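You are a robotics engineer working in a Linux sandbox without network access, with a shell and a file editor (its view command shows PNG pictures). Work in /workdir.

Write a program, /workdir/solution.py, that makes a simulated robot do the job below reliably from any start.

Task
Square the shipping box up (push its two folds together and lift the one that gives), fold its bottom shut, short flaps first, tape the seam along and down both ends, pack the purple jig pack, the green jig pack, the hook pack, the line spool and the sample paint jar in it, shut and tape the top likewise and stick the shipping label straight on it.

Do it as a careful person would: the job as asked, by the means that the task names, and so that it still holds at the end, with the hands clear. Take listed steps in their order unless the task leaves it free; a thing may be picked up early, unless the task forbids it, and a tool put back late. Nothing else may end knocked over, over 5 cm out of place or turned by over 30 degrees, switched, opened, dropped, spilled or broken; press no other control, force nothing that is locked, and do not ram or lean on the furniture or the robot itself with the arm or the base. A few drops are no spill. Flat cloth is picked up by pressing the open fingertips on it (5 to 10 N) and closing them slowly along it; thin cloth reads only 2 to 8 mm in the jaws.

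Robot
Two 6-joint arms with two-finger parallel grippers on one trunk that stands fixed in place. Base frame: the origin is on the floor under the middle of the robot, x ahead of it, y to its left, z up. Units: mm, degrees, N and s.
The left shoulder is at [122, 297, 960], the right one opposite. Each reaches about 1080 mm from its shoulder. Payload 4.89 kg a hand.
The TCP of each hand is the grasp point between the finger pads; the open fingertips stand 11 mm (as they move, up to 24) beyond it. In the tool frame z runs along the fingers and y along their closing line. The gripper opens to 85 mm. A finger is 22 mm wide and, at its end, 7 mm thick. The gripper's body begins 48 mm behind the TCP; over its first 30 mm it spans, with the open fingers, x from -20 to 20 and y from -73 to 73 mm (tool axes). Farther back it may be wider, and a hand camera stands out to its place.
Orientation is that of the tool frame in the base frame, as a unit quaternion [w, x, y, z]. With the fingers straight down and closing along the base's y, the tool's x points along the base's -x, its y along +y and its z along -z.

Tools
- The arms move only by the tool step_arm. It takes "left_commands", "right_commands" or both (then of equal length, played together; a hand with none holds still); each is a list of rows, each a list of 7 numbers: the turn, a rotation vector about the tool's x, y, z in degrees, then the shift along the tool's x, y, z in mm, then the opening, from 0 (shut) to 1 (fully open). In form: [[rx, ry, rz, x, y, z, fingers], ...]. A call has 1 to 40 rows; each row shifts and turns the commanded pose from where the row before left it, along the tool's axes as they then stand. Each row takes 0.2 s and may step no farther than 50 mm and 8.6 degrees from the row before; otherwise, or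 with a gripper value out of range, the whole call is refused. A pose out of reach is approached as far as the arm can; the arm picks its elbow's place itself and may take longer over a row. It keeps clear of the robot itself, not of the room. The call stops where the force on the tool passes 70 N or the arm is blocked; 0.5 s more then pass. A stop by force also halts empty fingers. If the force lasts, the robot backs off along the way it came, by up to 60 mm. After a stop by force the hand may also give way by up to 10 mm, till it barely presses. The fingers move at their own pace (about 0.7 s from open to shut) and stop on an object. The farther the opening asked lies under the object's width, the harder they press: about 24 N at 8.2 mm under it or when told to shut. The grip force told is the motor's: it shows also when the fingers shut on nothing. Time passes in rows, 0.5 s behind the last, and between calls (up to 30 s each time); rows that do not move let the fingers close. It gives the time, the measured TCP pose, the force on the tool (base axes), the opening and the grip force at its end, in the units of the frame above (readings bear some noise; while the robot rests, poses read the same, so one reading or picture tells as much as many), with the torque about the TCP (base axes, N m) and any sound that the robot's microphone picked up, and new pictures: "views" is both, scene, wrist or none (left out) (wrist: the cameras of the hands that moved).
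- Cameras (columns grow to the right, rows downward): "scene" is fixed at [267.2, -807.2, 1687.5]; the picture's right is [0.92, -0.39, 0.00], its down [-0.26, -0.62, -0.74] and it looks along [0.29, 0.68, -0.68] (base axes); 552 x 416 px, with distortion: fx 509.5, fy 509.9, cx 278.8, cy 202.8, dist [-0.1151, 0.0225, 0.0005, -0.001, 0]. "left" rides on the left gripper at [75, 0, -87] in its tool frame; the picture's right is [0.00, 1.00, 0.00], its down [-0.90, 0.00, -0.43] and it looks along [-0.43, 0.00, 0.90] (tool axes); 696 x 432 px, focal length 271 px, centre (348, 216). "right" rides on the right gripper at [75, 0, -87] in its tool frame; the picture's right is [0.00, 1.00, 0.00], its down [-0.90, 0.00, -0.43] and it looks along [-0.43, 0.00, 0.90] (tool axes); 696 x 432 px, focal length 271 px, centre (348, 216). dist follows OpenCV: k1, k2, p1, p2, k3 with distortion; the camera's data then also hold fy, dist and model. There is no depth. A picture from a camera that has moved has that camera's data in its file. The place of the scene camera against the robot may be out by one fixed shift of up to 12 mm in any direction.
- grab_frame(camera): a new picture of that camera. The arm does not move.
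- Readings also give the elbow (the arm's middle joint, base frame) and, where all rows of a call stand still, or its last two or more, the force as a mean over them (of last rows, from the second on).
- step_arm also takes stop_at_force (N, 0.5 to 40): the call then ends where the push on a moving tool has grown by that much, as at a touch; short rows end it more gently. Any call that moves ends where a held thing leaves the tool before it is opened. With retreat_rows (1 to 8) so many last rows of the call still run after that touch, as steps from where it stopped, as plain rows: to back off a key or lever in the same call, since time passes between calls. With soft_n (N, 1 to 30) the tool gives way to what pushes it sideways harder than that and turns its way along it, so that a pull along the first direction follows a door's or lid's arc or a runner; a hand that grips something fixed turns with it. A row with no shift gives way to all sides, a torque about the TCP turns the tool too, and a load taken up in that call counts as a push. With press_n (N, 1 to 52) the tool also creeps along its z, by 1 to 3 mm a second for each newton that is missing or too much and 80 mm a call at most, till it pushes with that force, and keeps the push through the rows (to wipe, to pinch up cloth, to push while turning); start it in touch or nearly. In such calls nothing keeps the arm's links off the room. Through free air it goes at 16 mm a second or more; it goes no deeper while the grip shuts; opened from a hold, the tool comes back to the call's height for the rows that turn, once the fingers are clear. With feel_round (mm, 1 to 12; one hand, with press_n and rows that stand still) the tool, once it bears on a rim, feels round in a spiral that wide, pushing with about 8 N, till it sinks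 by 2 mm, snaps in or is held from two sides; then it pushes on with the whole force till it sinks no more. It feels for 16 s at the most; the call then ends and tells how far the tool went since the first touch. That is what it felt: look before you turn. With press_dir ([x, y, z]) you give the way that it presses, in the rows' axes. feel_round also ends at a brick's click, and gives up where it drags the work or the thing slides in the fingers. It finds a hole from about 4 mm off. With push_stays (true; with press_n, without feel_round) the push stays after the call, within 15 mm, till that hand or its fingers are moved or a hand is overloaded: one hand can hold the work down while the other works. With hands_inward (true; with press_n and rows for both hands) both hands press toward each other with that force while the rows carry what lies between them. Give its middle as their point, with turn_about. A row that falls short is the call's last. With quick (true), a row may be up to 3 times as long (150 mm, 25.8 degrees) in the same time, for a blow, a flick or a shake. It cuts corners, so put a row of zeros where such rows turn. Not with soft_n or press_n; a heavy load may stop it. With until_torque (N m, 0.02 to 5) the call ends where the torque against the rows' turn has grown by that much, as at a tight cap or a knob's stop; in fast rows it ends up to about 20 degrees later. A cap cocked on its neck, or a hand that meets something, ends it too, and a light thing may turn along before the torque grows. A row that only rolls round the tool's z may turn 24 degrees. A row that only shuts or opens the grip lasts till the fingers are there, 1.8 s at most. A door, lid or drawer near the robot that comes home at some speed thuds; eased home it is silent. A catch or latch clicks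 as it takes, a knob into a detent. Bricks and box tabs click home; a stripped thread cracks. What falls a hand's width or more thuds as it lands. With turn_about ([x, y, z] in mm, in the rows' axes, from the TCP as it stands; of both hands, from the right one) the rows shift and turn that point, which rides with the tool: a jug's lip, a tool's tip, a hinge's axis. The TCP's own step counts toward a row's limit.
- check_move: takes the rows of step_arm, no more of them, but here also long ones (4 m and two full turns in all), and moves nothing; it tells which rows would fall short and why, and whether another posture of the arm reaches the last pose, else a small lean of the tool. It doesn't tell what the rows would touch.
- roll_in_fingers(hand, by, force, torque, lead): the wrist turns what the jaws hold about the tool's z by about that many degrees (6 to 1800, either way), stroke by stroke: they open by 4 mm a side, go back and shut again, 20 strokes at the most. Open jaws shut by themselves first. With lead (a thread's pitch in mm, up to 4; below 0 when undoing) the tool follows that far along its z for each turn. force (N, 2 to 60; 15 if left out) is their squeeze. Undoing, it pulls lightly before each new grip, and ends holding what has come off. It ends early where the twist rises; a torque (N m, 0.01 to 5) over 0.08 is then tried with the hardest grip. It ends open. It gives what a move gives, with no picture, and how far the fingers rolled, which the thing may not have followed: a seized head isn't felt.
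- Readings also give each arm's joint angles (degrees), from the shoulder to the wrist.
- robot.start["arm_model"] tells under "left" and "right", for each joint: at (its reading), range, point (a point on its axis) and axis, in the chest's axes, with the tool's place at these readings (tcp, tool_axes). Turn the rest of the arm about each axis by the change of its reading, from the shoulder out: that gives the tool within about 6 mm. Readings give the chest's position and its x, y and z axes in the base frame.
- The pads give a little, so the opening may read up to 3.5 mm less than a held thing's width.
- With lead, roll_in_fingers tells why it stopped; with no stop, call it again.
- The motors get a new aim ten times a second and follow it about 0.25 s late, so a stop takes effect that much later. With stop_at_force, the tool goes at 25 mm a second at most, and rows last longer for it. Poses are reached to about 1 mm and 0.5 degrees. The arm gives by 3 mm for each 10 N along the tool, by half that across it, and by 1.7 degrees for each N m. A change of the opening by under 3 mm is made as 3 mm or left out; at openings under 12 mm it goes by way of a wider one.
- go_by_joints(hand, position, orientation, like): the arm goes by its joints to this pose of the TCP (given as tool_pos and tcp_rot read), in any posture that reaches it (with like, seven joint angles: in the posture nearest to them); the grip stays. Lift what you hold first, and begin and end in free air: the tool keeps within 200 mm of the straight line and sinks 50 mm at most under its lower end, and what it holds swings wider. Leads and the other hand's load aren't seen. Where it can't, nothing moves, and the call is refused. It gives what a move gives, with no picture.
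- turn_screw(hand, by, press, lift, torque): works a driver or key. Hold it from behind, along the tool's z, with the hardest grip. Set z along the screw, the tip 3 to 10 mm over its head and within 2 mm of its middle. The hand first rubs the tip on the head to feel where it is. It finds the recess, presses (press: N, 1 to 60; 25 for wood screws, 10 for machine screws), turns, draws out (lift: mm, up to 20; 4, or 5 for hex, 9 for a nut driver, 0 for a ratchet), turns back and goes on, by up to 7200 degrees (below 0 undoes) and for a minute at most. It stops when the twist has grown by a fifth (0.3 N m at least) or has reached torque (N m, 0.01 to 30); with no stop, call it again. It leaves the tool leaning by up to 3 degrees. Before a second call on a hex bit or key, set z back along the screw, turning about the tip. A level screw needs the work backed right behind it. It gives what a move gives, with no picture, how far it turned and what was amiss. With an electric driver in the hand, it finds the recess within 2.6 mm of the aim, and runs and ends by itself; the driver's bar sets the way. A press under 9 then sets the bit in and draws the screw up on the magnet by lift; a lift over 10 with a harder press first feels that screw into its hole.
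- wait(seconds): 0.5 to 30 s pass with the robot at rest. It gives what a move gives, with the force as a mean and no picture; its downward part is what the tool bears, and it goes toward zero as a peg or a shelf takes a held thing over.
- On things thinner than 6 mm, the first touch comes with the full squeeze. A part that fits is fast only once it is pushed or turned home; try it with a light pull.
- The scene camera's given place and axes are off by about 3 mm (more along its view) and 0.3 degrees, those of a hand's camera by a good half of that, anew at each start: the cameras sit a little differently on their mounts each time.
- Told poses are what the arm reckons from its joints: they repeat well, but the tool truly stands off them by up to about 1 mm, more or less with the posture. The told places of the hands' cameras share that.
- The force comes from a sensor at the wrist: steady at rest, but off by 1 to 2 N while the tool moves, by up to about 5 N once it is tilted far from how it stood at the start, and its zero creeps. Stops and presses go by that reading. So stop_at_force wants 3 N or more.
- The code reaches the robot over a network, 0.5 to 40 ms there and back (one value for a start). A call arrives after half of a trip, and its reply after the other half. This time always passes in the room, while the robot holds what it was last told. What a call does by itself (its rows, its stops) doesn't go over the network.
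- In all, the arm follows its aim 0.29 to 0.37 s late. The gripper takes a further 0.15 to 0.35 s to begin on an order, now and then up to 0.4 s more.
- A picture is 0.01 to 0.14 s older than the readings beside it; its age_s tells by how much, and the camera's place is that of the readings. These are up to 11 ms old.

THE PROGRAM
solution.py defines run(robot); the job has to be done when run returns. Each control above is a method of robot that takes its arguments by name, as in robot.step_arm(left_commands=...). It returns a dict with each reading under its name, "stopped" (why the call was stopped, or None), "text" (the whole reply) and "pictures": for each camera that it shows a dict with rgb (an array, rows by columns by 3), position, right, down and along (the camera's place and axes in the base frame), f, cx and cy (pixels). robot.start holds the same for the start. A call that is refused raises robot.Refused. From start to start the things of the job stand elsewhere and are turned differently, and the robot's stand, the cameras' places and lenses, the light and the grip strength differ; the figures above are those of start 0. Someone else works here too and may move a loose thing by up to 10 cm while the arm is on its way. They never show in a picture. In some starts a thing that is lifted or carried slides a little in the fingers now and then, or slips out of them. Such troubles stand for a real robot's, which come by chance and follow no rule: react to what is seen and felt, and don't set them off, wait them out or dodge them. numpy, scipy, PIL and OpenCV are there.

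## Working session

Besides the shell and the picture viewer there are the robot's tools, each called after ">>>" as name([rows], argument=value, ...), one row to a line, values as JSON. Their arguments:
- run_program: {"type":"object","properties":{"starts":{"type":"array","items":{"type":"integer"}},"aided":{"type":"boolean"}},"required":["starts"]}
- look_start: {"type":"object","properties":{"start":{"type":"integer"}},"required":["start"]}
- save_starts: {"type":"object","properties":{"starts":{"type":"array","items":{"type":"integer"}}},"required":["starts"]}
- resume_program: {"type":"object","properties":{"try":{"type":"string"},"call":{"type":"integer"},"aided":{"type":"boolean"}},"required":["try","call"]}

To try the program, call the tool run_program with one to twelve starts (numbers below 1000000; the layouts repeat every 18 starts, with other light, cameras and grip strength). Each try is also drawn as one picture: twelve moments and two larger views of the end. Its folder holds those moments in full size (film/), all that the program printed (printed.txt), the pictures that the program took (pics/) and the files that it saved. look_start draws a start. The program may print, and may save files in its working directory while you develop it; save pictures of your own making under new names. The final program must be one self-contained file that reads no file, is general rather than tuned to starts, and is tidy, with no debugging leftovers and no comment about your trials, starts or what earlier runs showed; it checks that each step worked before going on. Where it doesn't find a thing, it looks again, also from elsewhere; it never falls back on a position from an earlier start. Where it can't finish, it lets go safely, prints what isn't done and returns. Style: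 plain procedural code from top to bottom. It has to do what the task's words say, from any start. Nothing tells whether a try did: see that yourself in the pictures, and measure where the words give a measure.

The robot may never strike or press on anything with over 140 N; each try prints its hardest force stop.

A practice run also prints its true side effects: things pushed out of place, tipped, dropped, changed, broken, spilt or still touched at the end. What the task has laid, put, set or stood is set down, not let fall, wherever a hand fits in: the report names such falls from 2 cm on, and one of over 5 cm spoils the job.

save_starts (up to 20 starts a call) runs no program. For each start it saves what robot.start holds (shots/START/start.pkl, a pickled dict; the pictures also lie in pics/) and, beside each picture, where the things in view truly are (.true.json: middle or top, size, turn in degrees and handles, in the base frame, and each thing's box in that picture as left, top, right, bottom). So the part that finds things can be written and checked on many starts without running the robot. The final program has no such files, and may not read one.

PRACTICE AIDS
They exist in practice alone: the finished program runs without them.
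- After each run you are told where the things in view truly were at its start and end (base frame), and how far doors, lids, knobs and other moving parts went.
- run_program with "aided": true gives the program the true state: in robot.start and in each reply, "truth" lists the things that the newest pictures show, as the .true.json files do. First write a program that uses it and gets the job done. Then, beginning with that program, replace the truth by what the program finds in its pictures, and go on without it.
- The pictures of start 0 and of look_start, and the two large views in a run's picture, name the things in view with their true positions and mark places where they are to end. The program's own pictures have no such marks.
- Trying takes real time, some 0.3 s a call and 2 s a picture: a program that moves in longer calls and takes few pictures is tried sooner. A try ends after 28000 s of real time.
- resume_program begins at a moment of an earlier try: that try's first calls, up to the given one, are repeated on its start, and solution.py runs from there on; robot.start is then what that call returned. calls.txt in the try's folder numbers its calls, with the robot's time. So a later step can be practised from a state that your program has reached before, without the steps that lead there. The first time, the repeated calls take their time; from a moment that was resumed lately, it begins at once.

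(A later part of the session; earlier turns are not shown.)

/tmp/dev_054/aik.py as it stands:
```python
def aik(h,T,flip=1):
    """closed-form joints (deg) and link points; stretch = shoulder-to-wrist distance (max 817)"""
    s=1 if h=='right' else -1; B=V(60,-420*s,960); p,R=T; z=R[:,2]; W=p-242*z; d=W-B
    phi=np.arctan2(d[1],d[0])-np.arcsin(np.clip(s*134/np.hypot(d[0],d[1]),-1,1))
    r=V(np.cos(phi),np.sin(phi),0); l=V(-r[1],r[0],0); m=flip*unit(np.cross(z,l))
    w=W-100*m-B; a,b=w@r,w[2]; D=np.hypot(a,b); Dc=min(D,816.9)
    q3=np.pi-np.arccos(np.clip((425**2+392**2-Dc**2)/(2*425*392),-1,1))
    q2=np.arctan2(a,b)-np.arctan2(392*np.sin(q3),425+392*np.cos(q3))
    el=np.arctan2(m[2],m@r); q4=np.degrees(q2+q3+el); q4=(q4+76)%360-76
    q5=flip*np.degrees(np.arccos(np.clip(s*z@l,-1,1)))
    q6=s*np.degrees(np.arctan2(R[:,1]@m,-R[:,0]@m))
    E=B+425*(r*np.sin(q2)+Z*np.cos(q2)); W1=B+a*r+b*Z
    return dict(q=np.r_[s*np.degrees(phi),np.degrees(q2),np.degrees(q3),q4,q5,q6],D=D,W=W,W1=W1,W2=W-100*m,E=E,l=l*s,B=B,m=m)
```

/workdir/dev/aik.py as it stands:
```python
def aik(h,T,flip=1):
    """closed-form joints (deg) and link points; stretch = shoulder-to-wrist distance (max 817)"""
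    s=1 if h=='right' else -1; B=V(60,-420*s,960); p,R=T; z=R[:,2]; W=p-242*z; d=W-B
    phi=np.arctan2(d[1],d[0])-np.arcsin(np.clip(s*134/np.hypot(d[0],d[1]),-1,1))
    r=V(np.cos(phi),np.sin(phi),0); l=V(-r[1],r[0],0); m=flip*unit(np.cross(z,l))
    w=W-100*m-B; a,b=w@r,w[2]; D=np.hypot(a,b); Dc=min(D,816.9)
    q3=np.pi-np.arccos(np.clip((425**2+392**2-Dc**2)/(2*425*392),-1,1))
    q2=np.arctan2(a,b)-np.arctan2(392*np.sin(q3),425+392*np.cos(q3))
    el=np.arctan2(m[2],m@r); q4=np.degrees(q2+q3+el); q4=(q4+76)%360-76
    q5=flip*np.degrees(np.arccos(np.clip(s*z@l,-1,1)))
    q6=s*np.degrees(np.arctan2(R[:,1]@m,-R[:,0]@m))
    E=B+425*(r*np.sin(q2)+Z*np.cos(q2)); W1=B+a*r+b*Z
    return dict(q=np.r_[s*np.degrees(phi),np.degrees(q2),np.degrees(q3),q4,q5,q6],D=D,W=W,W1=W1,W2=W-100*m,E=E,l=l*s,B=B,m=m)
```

>>> run_program(starts=[560,2,555,568,601,606], aided=true)

```text
start 560: the program ran to its end; ended at 823 s after 378 calls; force stops 0; side effects: none; picture: runs/073_start560/film.png
truly, at the start (base frame, mm): shipping box middle [774.0, 240.0, 742.0], turned -90.0 degrees; jig pack middle [678.0, 467.0, 754.0], turned 28.0 degrees; shipping box inside top [734.0, 240.0, 833.0], turned -90.0 degrees; jig pack middle [813.0, 642.0, 754.0], turned 81.0 degrees; hook pack middle [719.0, -104.0, 752.0], turned 116.0 degrees; line spool middle [735.0, -250.0, 752.0], turned -3.0 degrees; sample paint jar middle [702.0, 561.0, 767.0], turned -33.0 degrees; shipping label middle [830.0, 459.0, 815.0], turned -102.0 degrees; shipping box back bottom flap middle [683.0, 60.0, 752.0], turned to 0.0 degrees (shut 90.0, open 0.0); shipping box back wall middle [774.0, 60.0, 752.0], turned to 178.0 degrees (shut 90.0, open 0.0); shipping box left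 bottom flap middle [687.0, 270.0, 749.0], turned to 0.0 degrees (shut 90.0, open 0.0); label feeder middle [848.0, 455.0, 777.0], turned -102.0 degrees; shipping box front bottom flap middle [683.0, 240.0, 742.0], turned to 0.0 degrees (shut 90.0, open 0.0); shipping box left wall middle [774.0, 270.0, 749.0], turned to 2.0 degrees (shut 90.0, open 0.0); shipping box back top flap middle [865.0, 60.0, 752.0], turned to 0.0 degrees (shut 90.0, open 0.0); shipping box left top flap middle [861.0, 270.0, 749.0], turned to 0.0 degrees (shut 90.0, open 0.0)
truly, at the end (base frame, mm): shipping box middle [731.0, 33.0, 787.0], turned 167.0 degrees; shipping label middle [735.0, 84.0, 835.0], turned -102.0 degrees; label feeder middle [848.0, 455.0, 777.0], turned -102.0 degrees; shipping box front top flap middle [741.0, 78.0, 833.0], turned to 90.1 degrees (shut 90.0, open 0.0); shipping box back top flap middle [755.0, 169.0, 833.0], turned to 90.1 degrees (shut 90.0, open 0.0); shipping box back wall middle [765.0, 213.0, 787.0], turned to 92.1 degrees (shut 90.0, open 0.0); shipping box right top flap middle [674.0, 141.0, 829.0], turned to 89.9 degrees (shut 90.0, open 0.0)
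truly, parts that move: shipping box back bottom flap turns from 90 (shut) to 0 (open) degrees: 0 at the start, 0 to 90.3 on the way, 90 at the end; shipping box back wall turns from 90 (shut) to 0 (open) degrees: 178 at the start, 46 to 178 on the way, 92.1 at the end; shipping box left bottom flap turns from 90 (shut) to 0 (open) degrees: 0 at the start, -1.1 to 132.4 on the way, 89.7 at the end; shipping box front bottom flap turns from 90 (shut) to 0 (open) degrees: 0 at the start, -1.4 to 90.3 on the way, 90 at the end; shipping box left wall turns from 90 (shut) to 0 (open) degrees: 2 at the start, 2 to 134 on the way, 87.9 at the end; shipping box back top flap turns from 90 (shut) to 0 (open) degrees: 0 at the start, -0.6 to 90.3 on the way, 90.1 at the end; shipping box left top flap turns from 90 (shut) to 0 (open) degrees: 0 at the start, 0 to 90 on the way, 89.9 at the end; shipping box front top flap turns from 90 (shut) to 0 (open) degrees: 0 at the start, 0 to 90.3 on the way, 90.1 at the end
260s Trying again, as the tape gun slipped out of the right hand.
823s The box is packed, taped and labelled.

start 2: the program ran to its end; ended at 810 s after 388 calls; force stops 0; side effects: none; picture: runs/073_start2/film.png
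truly, at the start (base frame, mm): shipping box middle [774.0, 240.0, 742.0], turned -90.0 degrees; jig pack middle [678.0, 467.0, 754.0], turned 28.0 degrees; shipping box inside top [734.0, 240.0, 833.0], turned -90.0 degrees; jig pack middle [813.0, 642.0, 754.0], turned 81.0 degrees; hook pack middle [719.0, -104.0, 752.0], turned 116.0 degrees; line spool middle [735.0, -250.0, 752.0], turned -3.0 degrees; sample paint jar middle [702.0, 561.0, 767.0], turned -33.0 degrees; shipping label middle [830.0, 459.0, 815.0], turned -102.0 degrees; label feeder middle [848.0, 455.0, 777.0], turned -102.0 degrees; shipping box back bottom flap middle [683.0, 60.0, 752.0], turned to 0.0 degrees (shut 90.0, open 0.0); shipping box right bottom flap middle [687.0, 30.0, 745.0], turned to -0.0 degrees (shut 90.0, open 0.0); shipping box left bottom flap middle [687.0, 270.0, 749.0], turned to 0.0 degrees (shut 90.0, open 0.0)
truly, at the end (base frame, mm): shipping box middle [734.0, 28.0, 787.0], turned 169.0 degrees; shipping label middle [737.0, 76.0, 835.0], turned -101.0 degrees; label feeder middle [848.0, 455.0, 777.0], turned -102.0 degrees; shipping box front top flap middle [743.0, 73.0, 833.0], turned to 90.1 degrees (shut 90.0, open 0.0); shipping box right top flap middle [675.0, 135.0, 829.0], turned to 89.9 degrees (shut 90.0, open 0.0); shipping box back wall middle [764.0, 210.0, 787.0], turned to 92.1 degrees (shut 90.0, open 0.0); shipping box back top flap middle [755.0, 165.0, 833.0], turned to 90.1 degrees (shut 90.0, open 0.0)
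truly, parts that move: shipping box back bottom flap turns from 90 (shut) to 0 (open) degrees: 0 at the start, -0.4 to 90.3 on the way, 90 at the end; shipping box right bottom flap turns from 90 (shut) to 0 (open) degrees: -0 at the start, -0.4 to 135.5 on the way, 89.7 at the end; shipping box left bottom flap turns from 90 (shut) to 0 (open) degrees: 0 at the start, -0.4 to 134.9 on the way, 89.7 at the end; shipping box left wall turns from 90 (shut) to 0 (open) degrees: 2 at the start, 2 to 133.5 on the way, 87.9 at the end; shipping box front bottom flap turns from 90 (shut) to 0 (open) degrees: 0 at the start, -1.4 to 90.3 on the way, 90 at the end; shipping box left top flap turns from 90 (shut) to 0 (open) degrees: 0 at the start, 0 to 90 on the way, 89.9 at the end; shipping box front top flap turns from 90 (shut) to 0 (open) degrees: 0 at the start, -0.7 to 90.3 on the way, 90.1 at the end; shipping box back wall turns from 90 (shut) to 0 (open) degrees: 178 at the start, 46.5 to 178 on the way, 92.1 at the end
445s Trying again, as the hook pack slipped out of the right hand.
810s The box is packed, taped and labelled.

start 555: the program ran to its end; ended at 744 s after 360 calls; force stops 0; side effects: none; picture: runs/073_start555/film.png
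truly, at the start (base frame, mm): jig pack middle [814.0, 663.0, 754.0], turned 130.0 degrees; shipping box inside top [734.0, 240.0, 833.0], turned -90.0 degrees; jig pack middle [762.0, 518.0, 754.0], turned -29.0 degrees; hook pack middle [683.0, -123.0, 752.0], turned 14.0 degrees; line spool middle [722.0, -227.0, 752.0], turned 152.0 degrees; sample paint jar middle [676.0, 637.0, 767.0], turned -134.0 degrees; shipping label middle [898.0, 456.0, 815.0], turned -100.0 degrees; shipping box back bottom flap middle [683.0, 60.0, 752.0], turned to 0.0 degrees (shut 90.0, open 0.0); shipping box back wall middle [774.0, 60.0, 752.0], turned to 178.0 degrees (shut 90.0, open 0.0); shipping box back top flap middle [865.0, 60.0, 752.0], turned to 0.0 degrees (shut 90.0, open 0.0); shipping box front bottom flap middle [683.0, 240.0, 742.0], turned to 0.0 degrees (shut 90.0, open 0.0); shipping box left bottom flap middle [687.0, 270.0, 749.0], turned to 0.0 degrees (shut 90.0, open 0.0)
truly, at the end (base frame, mm): shipping box middle [732.0, 32.0, 787.0], turned 168.0 degrees; shipping label middle [737.0, 81.0, 835.0], turned -102.0 degrees; shipping box front top flap middle [741.0, 77.0, 833.0], turned to 90.1 degrees (shut 90.0, open 0.0); shipping box back wall middle [763.0, 213.0, 787.0], turned to 92.1 degrees (shut 90.0, open 0.0); shipping box back top flap middle [754.0, 168.0, 833.0], turned to 90.1 degrees (shut 90.0, open 0.0); label feeder middle [915.0, 453.0, 777.0], turned -100.0 degrees; shipping box right top flap middle [673.0, 140.0, 829.0], turned to 89.9 degrees (shut 90.0, open 0.0)
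truly, parts that move: shipping box back bottom flap turns from 90 (shut) to 0 (open) degrees: 0 at the start, -0.2 to 90.3 on the way, 90 at the end; shipping box back wall turns from 90 (shut) to 0 (open) degrees: 178 at the start, 47.1 to 178 on the way, 92.1 at the end; shipping box back top flap turns from 90 (shut) to 0 (open) degrees: 0 at the start, -0.5 to 90.3 on the way, 90.1 at the end; shipping box front bottom flap turns from 90 (shut) to 0 (open) degrees: 0 at the start, -1.5 to 90.3 on the way, 90 at the end; shipping box left bottom flap turns from 90 (shut) to 0 (open) degrees: 0 at the start, -0.2 to 136.1 on the way, 89.7 at the end; shipping box left wall turns from 90 (shut) to 0 (open) degrees: 2 at the start, 2 to 132.9 on the way, 87.9 at the end; shipping box left top flap turns from 90 (shut) to 0 (open) degrees: 0 at the start, 0 to 90.4 on the way, 89.9 at the end; shipping box front top flap turns from 90 (shut) to 0 (open) degrees: 0 at the start, 0 to 90.3 on the way, 90.1 at the end
744s The box is packed, taped and labelled.

start 568: the program ran to its end; ended at 770 s after 367 calls; force stops 0; side effects: none; picture: runs/073_start568/film.png
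truly, at the start (base frame, mm): jig pack middle [703.0, 550.0, 754.0], turned 163.0 degrees; shipping box inside top [784.0, 240.0, 833.0], turned -90.0 degrees; jig pack middle [729.0, 415.0, 754.0], turned -174.0 degrees; hook pack middle [792.0, -103.0, 752.0], turned 177.0 degrees; line spool middle [708.0, -309.0, 752.0], turned 118.0 degrees; sample paint jar middle [802.0, 652.0, 767.0], turned -165.0 degrees; shipping label middle [843.0, 487.0, 815.0], turned -84.0 degrees; shipping box right bottom flap middle [737.0, 30.0, 745.0], turned to -0.0 degrees (shut 90.0, open 0.0); shipping box back bottom flap middle [733.0, 60.0, 752.0], turned to 0.0 degrees (shut 90.0, open 0.0); label feeder middle [861.0, 489.0, 777.0], turned -84.0 degrees; shipping box back wall middle [824.0, 60.0, 752.0], turned to 178.0 degrees (shut 90.0, open 0.0); shipping box left bottom flap middle [737.0, 270.0, 749.0], turned to 0.0 degrees (shut 90.0, open 0.0)
truly, at the end (base frame, mm): shipping box middle [736.0, 32.0, 787.0], turned 169.0 degrees; shipping label middle [738.0, 82.0, 835.0], turned -101.0 degrees; label feeder middle [861.0, 489.0, 777.0], turned -84.0 degrees; shipping box front top flap middle [745.0, 76.0, 833.0], turned to 90.1 degrees (shut 90.0, open 0.0); shipping box back wall middle [765.0, 213.0, 787.0], turned to 92.1 degrees (shut 90.0, open 0.0); shipping box back top flap middle [756.0, 168.0, 833.0], turned to 90.1 degrees (shut 90.0, open 0.0); shipping box right top flap middle [676.0, 139.0, 829.0], turned to 89.9 degrees (shut 90.0, open 0.0)
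truly, parts that move: shipping box right bottom flap turns from 90 (shut) to 0 (open) degrees: -0 at the start, -0 to 133.9 on the way, 89.8 at the end; shipping box back bottom flap turns from 90 (shut) to 0 (open) degrees: 0 at the start, -0.6 to 90.3 on the way, 90 at the end; shipping box back wall turns from 90 (shut) to 0 (open) degrees: 178 at the start, 47 to 178 on the way, 92.1 at the end; shipping box left bottom flap turns from 90 (shut) to 0 (open) degrees: 0 at the start, -0.2 to 134.6 on the way, 89.7 at the end; shipping box left wall turns from 90 (shut) to 0 (open) degrees: 2 at the start, 2 to 133 on the way, 87.9 at the end; shipping box front bottom flap turns from 90 (shut) to 0 (open) degrees: 0 at the start, -1.4 to 90.3 on the way, 90 at the end; shipping box left top flap turns from 90 (shut) to 0 (open) degrees: 0 at the start, 0 to 90.9 on the way, 89.9 at the end; shipping box front top flap turns from 90 (shut) to 0 (open) degrees: 0 at the start, 0 to 90.3 on the way, 90.1 at the end
770s The box is packed, taped and labelled.

start 601: the program ran to its end; ended at 820 s after 391 calls; force stops 1, the hardest at 82 N; side effects: none; picture: runs/073_start601/film.png
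truly, at the start (base frame, mm): jig pack middle [775.0, 557.0, 754.0], turned 19.0 degrees; shipping box inside top [784.0, 240.0, 833.0], turned -90.0 degrees; jig pack middle [775.0, 453.0, 754.0], turned -9.0 degrees; hook pack middle [734.0, -102.0, 752.0], turned -10.0 degrees; line spool middle [711.0, -179.0, 752.0], turned -164.0 degrees; sample paint jar middle [853.0, 691.0, 767.0], turned -116.0 degrees; shipping label middle [915.0, 456.0, 815.0], turned -91.0 degrees; shipping box left bottom flap middle [737.0, 270.0, 749.0], turned to 0.0 degrees (shut 90.0, open 0.0); shipping box front bottom flap middle [733.0, 240.0, 742.0], turned to 0.0 degrees (shut 90.0, open 0.0); shipping box right bottom flap middle [737.0, 30.0, 745.0], turned to -0.0 degrees (shut 90.0, open 0.0); shipping box back bottom flap middle [733.0, 60.0, 752.0], turned to 0.0 degrees (shut 90.0, open 0.0)
truly, at the end (base frame, mm): shipping box middle [731.0, 36.0, 787.0], turned 168.0 degrees; shipping label middle [733.0, 84.0, 835.0], turned -101.0 degrees; shipping box front top flap middle [740.0, 80.0, 833.0], turned to 90.1 degrees (shut 90.0, open 0.0); shipping box back top flap middle [753.0, 172.0, 833.0], turned to 90.1 degrees (shut 90.0, open 0.0); shipping box back wall middle [762.0, 217.0, 787.0], turned to 92.1 degrees (shut 90.0, open 0.0); shipping box right top flap middle [672.0, 143.0, 829.0], turned to 89.9 degrees (shut 90.0, open 0.0)
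truly, parts that move: shipping box left bottom flap turns from 90 (shut) to 0 (open) degrees: 0 at the start, -0.2 to 135 on the way, 89.7 at the end; shipping box front bottom flap turns from 90 (shut) to 0 (open) degrees: 0 at the start, -1.5 to 90.3 on the way, 90 at the end; shipping box right bottom flap turns from 90 (shut) to 0 (open) degrees: -0 at the start, -0 to 133.6 on the way, 89.7 at the end; shipping box back bottom flap turns from 90 (shut) to 0 (open) degrees: 0 at the start, -0.1 to 90.3 on the way, 90 at the end; shipping box left wall turns from 90 (shut) to 0 (open) degrees: 2 at the start, 2 to 132.9 on the way, 87.9 at the end; shipping box left top flap turns from 90 (shut) to 0 (open) degrees: 0 at the start, 0 to 90.7 on the way, 89.9 at the end; shipping box front top flap turns from 90 (shut) to 0 (open) degrees: 0 at the start, 0 to 90.3 on the way, 90.1 at the end; shipping box back wall turns from 90 (shut) to 0 (open) degrees: 178 at the start, 47.1 to 178 on the way, 92.1 at the end
429s Trying again, as the right hand missed the hook pack.
454s Trying again, as the force on the tool passed its limit at 82 N (the readings are from after the stop).
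820s The box is packed, taped and labelled.

start 606: the program ran to its end; ended at 765 s after 367 calls; force stops 0; side effects: none; picture: runs/073_start606/film.png
truly, at the start (base frame, mm): jig pack middle [781.0, 545.0, 754.0], turned 3.0 degrees; shipping box inside top [784.0, 290.0, 833.0], turned -90.0 degrees; jig pack middle [714.0, 460.0, 754.0], turned 1.0 degrees; hook pack middle [716.0, -120.0, 752.0], turned -93.0 degrees; line spool middle [756.0, -245.0, 752.0], turned 71.0 degrees; sample paint jar middle [787.0, 657.0, 767.0], turned -110.0 degrees; shipping label middle [942.0, 517.0, 815.0], turned -76.0 degrees; shipping box right bottom flap middle [737.0, 80.0, 745.0], turned to -0.0 degrees (shut 90.0, open 0.0); shipping box back bottom flap middle [733.0, 110.0, 752.0], turned to 0.0 degrees (shut 90.0, open 0.0); shipping box back wall middle [824.0, 110.0, 752.0], turned to 178.0 degrees (shut 90.0, open 0.0); shipping box left bottom flap middle [737.0, 320.0, 749.0], turned to 0.0 degrees (shut 90.0, open 0.0); shipping box front bottom flap middle [733.0, 290.0, 742.0], turned to 0.0 degrees (shut 90.0, open 0.0)
truly, at the end (base frame, mm): shipping box middle [735.0, 33.0, 787.0], turned 168.0 degrees; shipping label middle [737.0, 85.0, 835.0], turned -101.0 degrees; shipping box front top flap middle [744.0, 78.0, 833.0], turned to 90.1 degrees (shut 90.0, open 0.0); shipping box back wall middle [766.0, 214.0, 787.0], turned to 92.0 degrees (shut 90.0, open 0.0); shipping box back top flap middle [757.0, 169.0, 833.0], turned to 90.1 degrees (shut 90.0, open 0.0); shipping box right top flap middle [676.0, 140.0, 829.0], turned to 89.9 degrees (shut 90.0, open 0.0)
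truly, parts that move: shipping box right bottom flap turns from 90 (shut) to 0 (open) degrees: -0 at the start, -0.4 to 134.3 on the way, 89.7 at the end; shipping box back bottom flap turns from 90 (shut) to 0 (open) degrees: 0 at the start, -0.4 to 90.3 on the way, 90 at the end; shipping box back wall turns from 90 (shut) to 0 (open) degrees: 178 at the start, 46.9 to 178 on the way, 92 at the end; shipping box left bottom flap turns from 90 (shut) to 0 (open) degrees: 0 at the start, -0.3 to 135 on the way, 89.7 at the end; shipping box front bottom flap turns from 90 (shut) to 0 (open) degrees: 0 at the start, -1.4 to 90.3 on the way, 90 at the end; shipping box left wall turns from 90 (shut) to 0 (open) degrees: 2 at the start, 2 to 133.1 on the way, 88 at the end; shipping box left top flap turns from 90 (shut) to 0 (open) degrees: 0 at the start, 0 to 90.7 on the way, 89.9 at the end; shipping box front top flap turns from 90 (shut) to 0 (open) degrees: 0 at the start, 0 to 90.3 on the way, 90.1 at the end
765s The box is packed, taped and labelled.
```

```bash
cd /workdir && grep -h "^use\|gun y" runs/073*/log.txt | sed 's/.*rips /r/; s/\[[^]]*\] gun y//; s/^use \[[^]]*\] err/\nuse/' | tr '\n' ' ' | sed 's/use/\nuse/g' | cut -c1-150; echo; sed -n '/^== 4/,/^== 5/p' runs/073_start601/log.txt | cut -c1-200; awk '$1>412 && $1<490' runs/073_start601/trace.txt | sed 's/ | [^|]* | / | /' | cut -c1-200
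```

```text
 
use [-1.  1.] 1.0 r-1  -2.5 r0  -2.7 r1  -2.7 r0  0.5 r0  -1.6  
use [-7. -2.] -0.1 r1  -3.2 r1  -3.2 r0  -2.0 r1  -2.8  
use [2. 2.] 0.8 r0  2.3 r1  2.2 r1  4.6 r0  2.6  
use [-5. -1.] 0.4 r1  -2.0 r1  -0.5 r0  -0.7 r1  -2.5  
use [7. 1.] 1.8 r0  0.8 r1  1.9 r1  -1.8 r0  -2.5  
use [-1. -2.] 0.7 r1  -3.1 r1  -3.0 r0  -2.6 r1  -3.6  
use [1. 2.] 0.8 r-1  -0.2 r0  -0.6 r1  -0.5 r0  0.8 r0  2.2  
use [-5. -0.] 0.5 r2  -0.3 r1  0.3 r0  0.5 r1  -0.1  
use [-1.  1.] 0.3 r-1  -0.4 r0  0.2 r1  0.1 r0  0.5 r0  0.4  
use [-6. -0.] 1.2 r1  -0.9 r1  -0.6 r0  0.2 r1  -0.3  
use [4. 2.] 1.1 r-1  0.5 r0  0.1 r1  0.9 r1  3.0 r1  2.7  
use [-4. -0.] 1.1 r0  0.5 r1  0.1 r0  0.7 r1  -0.5 

== 4 t=334.1 
[box inside 0.70 [744. 129.] -11 err [-6.  2.] -0.4]
[ping label 0.79 [915. 457.] -1 err [-0.  1.] 0.4]
0.74 0.39 0.56 0.74 0.38 0.48 [e jig pack 0.74 [774. 559.] 19 err [-1.  2.] 0.2]
0.78 0.35 0.78 0.35 [e jig pack 0.78 [774. 559.] 19 err [-1.  2.] 0.2]
first 36 purple jig pack (33, -18) level 36 [-0.  0.  2.] gap 49.7
area 514
0.68 0.39 0.57 [n jig pack 0.68 [775. 454.] 171 err [-0.  1.] 0.5]
0.69 0.33 [n jig pack 0.69 [774. 455.] 171 err [-1.  2.] 0.5]
first 34 green jig pack (-33, -18) level 34 [ 0. -0.  1.] gap 49.7
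area 676
0.83 0.58 0.39 [hook pack 0.83 [ 733. -106.] 177 err [-2.  0.] -0.1]
0.79 0.38 0.35 [hook pack 0.79 [ 734. -107.] 177 err [-1. -1.] -0.1]
area 0
Trying again, as the right hand missed the hook pack.
[box inside 0.68 [745. 129.] -11 err [-6.  3.] -0.4]
0.80 0.61 0.50 [hook pack 0.80 [722. -35.] -3 err [-2.  0.] 0.2]
0.78 0.35 0.35 [hook pack 0.78 [722. -36.] -4 err [-2. -1.] -0.7]
  !445.1 stopped in row 3 (right hand): the force on the tool passed its limit at 82 N (the readings are from after the stop)
area 1
Trying again, as the force on the tool passed its limit at 82 N (the readings are from after the stop).
[box inside 0.65 [745. 130.] -11 err [-6.  2.] -0.4]
0.80 0.61 0.51 [hook pack 0.80 [722. -35.] -3 err [-2.  0.] 0.2]
0.79 0.39 0.33 [hook pack 0.79 [723. -35.] -3 err [-1. -0.] 0.2]
first 60 hook pack (-33, -18) level 60 [0. 0. 2.] gap 41.6
area 2076
0.82 0.35 [line spool 0.82 [ 709. -180.] 66 err [-2. -1.] 50.5]
0.86 [line spool 0.86 [ 709. -180.] -55 err [-2. -1.] -71.2]
first 58 line spool (33, -18) level 58 [-0.  1.  1.] gap 52.9
area 553
0.61 0.50 [ paint jar 0.61 [852. 692.] -21 err [-1.  1.] -84.7]
0.60 [ paint jar 0.60 [852. 693.] 97 err [-1.  2.] 33.1]
first 62 sample paint jar (33, 52) level 62 [0. 0. 2.] gap 47.6
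area 1745
packed t=567 l[-1,0,2]o85 r[0,0,0]o85 fw[733, 38, 787] th:88 fB:90 in[751, 128, 748]y169
== 5 t=566.6 
412.9 take_good:1037 | [739,-190,1061] d[-0.6,-0.4,1.2] a0.3 F[0,0,0] T0.1 o85.1 g0 
415.3 take_good:1041 | [733,-106,865] d[-0.4,-0.2,0.7] a0.3 F[0,0,1] T0.0 o85.1 g0 
416.8 reach_round:1013 | [733,-107,810] d[-0.8,-0.3,0.8] a0.3 F[0,0,0] T0.1 o64.4 g0 
419.3 reach_round:1015 | [733,-107,764] d[-0.9,-0.3,0.3] a0.3 F[0,0,1] T0.0 o64.4 g0 
420.8 take_good:1051 | [733,-107,764] d[-0.9,-0.3,0.3] a0.3 F[0,0,0] T0.0 o38.4 g0 
422.1 back_off:299 | [733,-107,764] d[-0.9,-0.3,0.3] a0.3 F[0,0,0] T0.1 o53.1 g0 
423.6 back_off:302 | [733,-108,834] d[-0.7,-0.4,0.5] a0.3 F[0,0,0] T0.1 o53.1 g0 
429.0 in_box:1093 | [729,114,970] d[-1.1,-0.1,0.6] a0.2 F[0,0,0] T0.1 o85.1 g0 
434.4 pack:1111 | [600,-220,1081] d[-0.3,-0.1,1.4] a0.3 F[0,0,0] T0.1 o85.1 g0 
436.8 find_box:453 | [600,-220,1081] d[-0.2,-0.5,1.4] a0.3 F[0,0,0] T0.1 o85.1 g0 
439.4 pack:1113 | [600,-220,1082] d[-0.2,-0.3,1.5] a0.3 F[-1,0,1] T0.1 o85.1 g0 
441.1 take_good:1037 | [740,-190,1061] d[-0.4,0.2,1.0] a0.3 F[0,1,0] T0.2 o85.1 g0 
443.8 take_good:1041 | [724,-32,884] d[1.7,3.3,19.6] a4.1 F[-4,1,34] T2.3 o85.6 g1 
445.1 reach_round:1013 | [729,-27,876] d[6.4,9.0,66.6] a9.6 F[0,0,0] T0.0 o64.4 g0 stopped in row 3 (right hand): the force on the tool passed its limit at 82 N (the readings are from after the stop);
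446.7 back_off:299 | [728,-27,876] d[-0.3,-0.7,0.4] a0.3 F[0,-1,0] T0.1 o79.6 g0 
449.1 back_off:302 | [724,-37,945] d[-0.4,0.2,0.2] a0.3 F[0,0,0] T0.1 o79.6 g0 
453.8 in_box:1093 | [731,113,968] d[-0.3,0.2,-1.1] a0.4 F[0,0,1] T0.1 o85.1 g0 
459.0 pack:1111 | [599,-219,1082] d[-0.6,1.0,1.8] a0.3 F[0,0,0] T0.0 o85.1 g0 
461.3 find_box:453 | [599,-219,1082] d[-0.6,1.4,1.8] a0.4 F[0,0,0] T0.0 o85.1 g0 
463.9 pack:1113 | [599,-218,1082] d[-0.6,1.7,1.8] a0.3 F[0,0,0] T0.0 o85.1 g0 
465.6 take_good:1037 | [739,-188,1061] d[-1.0,1.7,1.4] a0.4 F[0,0,0] T0.1 o85.1 g0 
468.3 take_good:1041 | [721,-35,865] d[-0.9,-0.4,0.6] a0.4 F[0,-1,1] T0.1 o85.1 g0 
469.8 reach_round:1013 | [722,-36,810] d[-0.7,-0.3,0.6] a0.4 F[0,0,0] T0.0 o64.4 g0 
472.3 reach_round:1015 | [722,-36,765] d[-0.8,-0.3,1.0] a0.4 F[0,0,1] T0.1 o64.4 g0 
474.3 take_good:1051 | [722,-36,765] d[-0.8,-0.4,1.0] a0.4 F[0,0,1] T0.0 o41.6 g10 
480.2 lay_in_box:1067 | [708,119,971] d[-0.6,0.5,-0.8] a0.5 F[0,0,0] T0.0 o41.6 g10 
482.3 lay_in_box:1068 | [709,119,848] d[-0.3,0.3,-0.7] a0.4 F[-1,0,0] T0.1 o41.6 g10 
485.7 lay_in_box:1069 | [708,119,800] d[-0.5,0.2,38.4] a0.5 F[0,0,2] T0.1 o41.6 g10 stopped in row 14 (right hand): the force on the tool changed by as much as was asked; the commanded pose now lies o
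486.9 lay_in_box:1071 | [708,119,800] d[-0.6,0.2,38.3] a0.4 F[0,0,2] T0.1 o41.6 g10 stopped in row 3 (right hand): the force on the tool changed by as much as was asked; the commanded pose now lies on
488.0 lay_in_box:1078 | [708,119,800] d[0.0,0.0,-0.1] a0.0 F[-1,0,1] T0.1 o52.0 g0 
```

```bash
cd /workdir && cat dev/fake.py
```

```text
"""offline fake robot: integrates rows, reports reach / clearances"""
import pickle, numpy as np
from scipy.spatial.transform import Rotation
V=lambda *a:np.array(a,float)
X,Y,Z=np.eye(3); unit=lambda v:v/np.linalg.norm(v)
exec(open('/workdir/dev/aik.py').read())
def seg(a,b,r,n=None):
    n=n or max(2,int(np.linalg.norm(b-a)/15)+1)
    return np.c_[np.linspace(a,b,n),np.full(n,r)]
def hand_pts(op):
    P=[seg(V(0,0,-142),V(0,0,-105),38),seg(V(0,-20,-90),V(0,20,-90),22),seg(V(-45,-15,-106),V(-45,15,-106),16),seg(V(78,-15,-104),V(78,15,-104),19)]
    w=op/2; tip=24-13*(op/85)**2
    for s in(-1,1):
        P+=[seg(V(x,s*(w+4),tip-4),V(x,s*(w+6),-18),4.5) for x in(-7,0,7)]
        P+=[seg(V(x,s*(w+12),-22),V(x,s*(50+0.13*op),-66),10) for x in(-8,8)]+[seg(V(0,s*(50+0.13*op),-66),V(0,s*25,-88),12)]
    return np.vstack(P)
def place(T,P): return np.c_[T[0]+P[:,:3]@T[1].T,P[:,3]]
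def arm_pts(h,T):
    k=aik(h,T); l=k['l']*(1 if h=='right' else 1); l=unit(k['W2']-k['W1'])
    return k,np.vstack([seg(k['B']+134*l,k['E']+134*l,55),seg(k['E']+134*l,k['E'],58),seg(k['E'],k['W1'],42),seg(k['W1']-10*l,k['W2'],42),seg(k['W2']-15*k['m'],k['W'],42),seg(k['W']-15*T[1][:,2],k['W']+100*T[1][:,2],40)])
def dist(A,B): return (np.linalg.norm(A[:,None,:3]-B[None,:,:3],axis=2)-A[:,3:]-B[None,:,3]).min()
def boxdist(P,T,half):
    q=np.abs((P[:,:3]-T[0])@T[1])-half; return (np.linalg.norm(np.maximum(q,0),axis=1)+np.minimum(q.max(1),0)-P[:,3]).min()
class Fake:
    class Refused(Exception): pass
    def __init__(s,n=0,verbose=True):
        s.start=pickle.load(open(f'/workdir/shots/{n}/start.pkl','rb')); s.T={}; s.op={'left':85,'right':85}; s.t=0; s.n=0; s.verbose=verbose; s.extra={}; s.obst=[]; s.fast=[]; s.log=[]
        for h in('left','right'):
            w,x,y,z=s.start[h+'_tcp_rot']; s.T[h]=(V(*s.start[h+'_tool_pos']),Rotation.from_quat([x,y,z,w]).as_matrix())
    def state(s):
        k={};A={};H={}
        for h in s.T:
            k[h],A[h]=arm_pts(h,s.T[h]); P=hand_pts(s.op[h])
            if h in s.extra: P=np.vstack([P,s.extra[h]])
            H[h]=place(s.T[h],P)
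        d=dict(DL=817-k['left']['D'],DR=817-k['right']['D'],aa=dist(A['left'],A['right']),ah=min(dist(A['left'],H['right']),dist(H['left'],A['right'])),hh=dist(H['left'],H['right']))
        for h in s.T:
            q=k[h]['q']; d['q5'+h[0]]=min(q[4],180-q[4]); d['q3'+h[0]]=158-q[2]; d['q6'+h[0]]=175-abs(q[5]); d['q4'+h[0]]=min(q[3]+66,273-q[3])
            P=np.vstack([A[h],H[h]]); d['tab'+h[0]]=boxdist(P,(V(1000,0,720),np.eye(3)),V(405,900,20))
            d['self'+h[0]]=dist(A[h][:-22],H[h])
            P2=np.vstack([A[h][-28:],H[h]]); d['body'+h[0]]=min(boxdist(P2,(V(0,0,380),np.eye(3)),V(200,250,380)),boxdist(P2,(V(0,0,600),np.eye(3)),V(150,250,500)))
            if s.obst:
                d['ob'+h[0]]=min(boxdist(P[np.linalg.norm(P[:,:3]-s.T[h][0],axis=1)>(0 if h in s.fast else 62)],T,half) for T,half in s.obst)
        return d,k
    def reply(s,stopped=None):
        r=dict(time_s=round(s.t,1),stopped=stopped,text='',pictures={})
        for h,(p,R) in s.T.items():
            q=Rotation.from_matrix(R).as_quat(); r.update({h+'_tool_pos':list(p),h+'_tcp_rot':[q[3],*q[:3]],h+'_contact_force':[0,0,0],h+'_torque':[0,0,0],h+'_opening':s.op[h],h+'_grip_force':0})
        return r
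    def step_arm(s,left_commands=None,right_commands=None,**o):
        C={h:c for h,c in(('left',left_commands),('right',right_commands)) if c}; worst={}
        for i in range(len(next(iter(C.values())))):
            for h,c in C.items():
                r=np.array(c[i]); assert np.linalg.norm(r[:3])<=8.6 and np.linalg.norm(r[3:6])<=50,r
                p,R=s.T[h]; s.T[h]=(p+R@r[3:6],R@Rotation.from_rotvec(np.radians(r[:3])).as_matrix()); s.op[h]=85*r[6]
            s.fast=[h for h,c in C.items() if np.linalg.norm(c[i][3:6])>26 or np.linalg.norm(c[i][:3])>5.5]
            d,k=s.state(); s.t+=0.2; s.log.append(d)
            for n,v in d.items(): worst[n]=min(worst.get(n,1e9),v)
        s.t+=0.5; s.n+=1
        lim=dict(DL=15,DR=15,aa=70,ah=50,hh=25,q5=20,q3=10,q6=10,q4=10,tab=0,ob=12,self=-15,body=30)
        w=' '.join(f'{n}={v:.0f}' for n,v in worst.items() if v<lim.get(n,lim.get(n[:-1],15)))
        if s.verbose and (w or s.verbose>1): print(f"   call {s.n} {'+'.join(h[0] for h in C)} {w}  q6 {k['left']['q'][5]:.0f},{k['right']['q'][5]:.0f}")
        return s.reply()
    def wait(s,seconds): s.t+=seconds; return s.reply()
    def grab_frame(s,camera): return s.reply()
```

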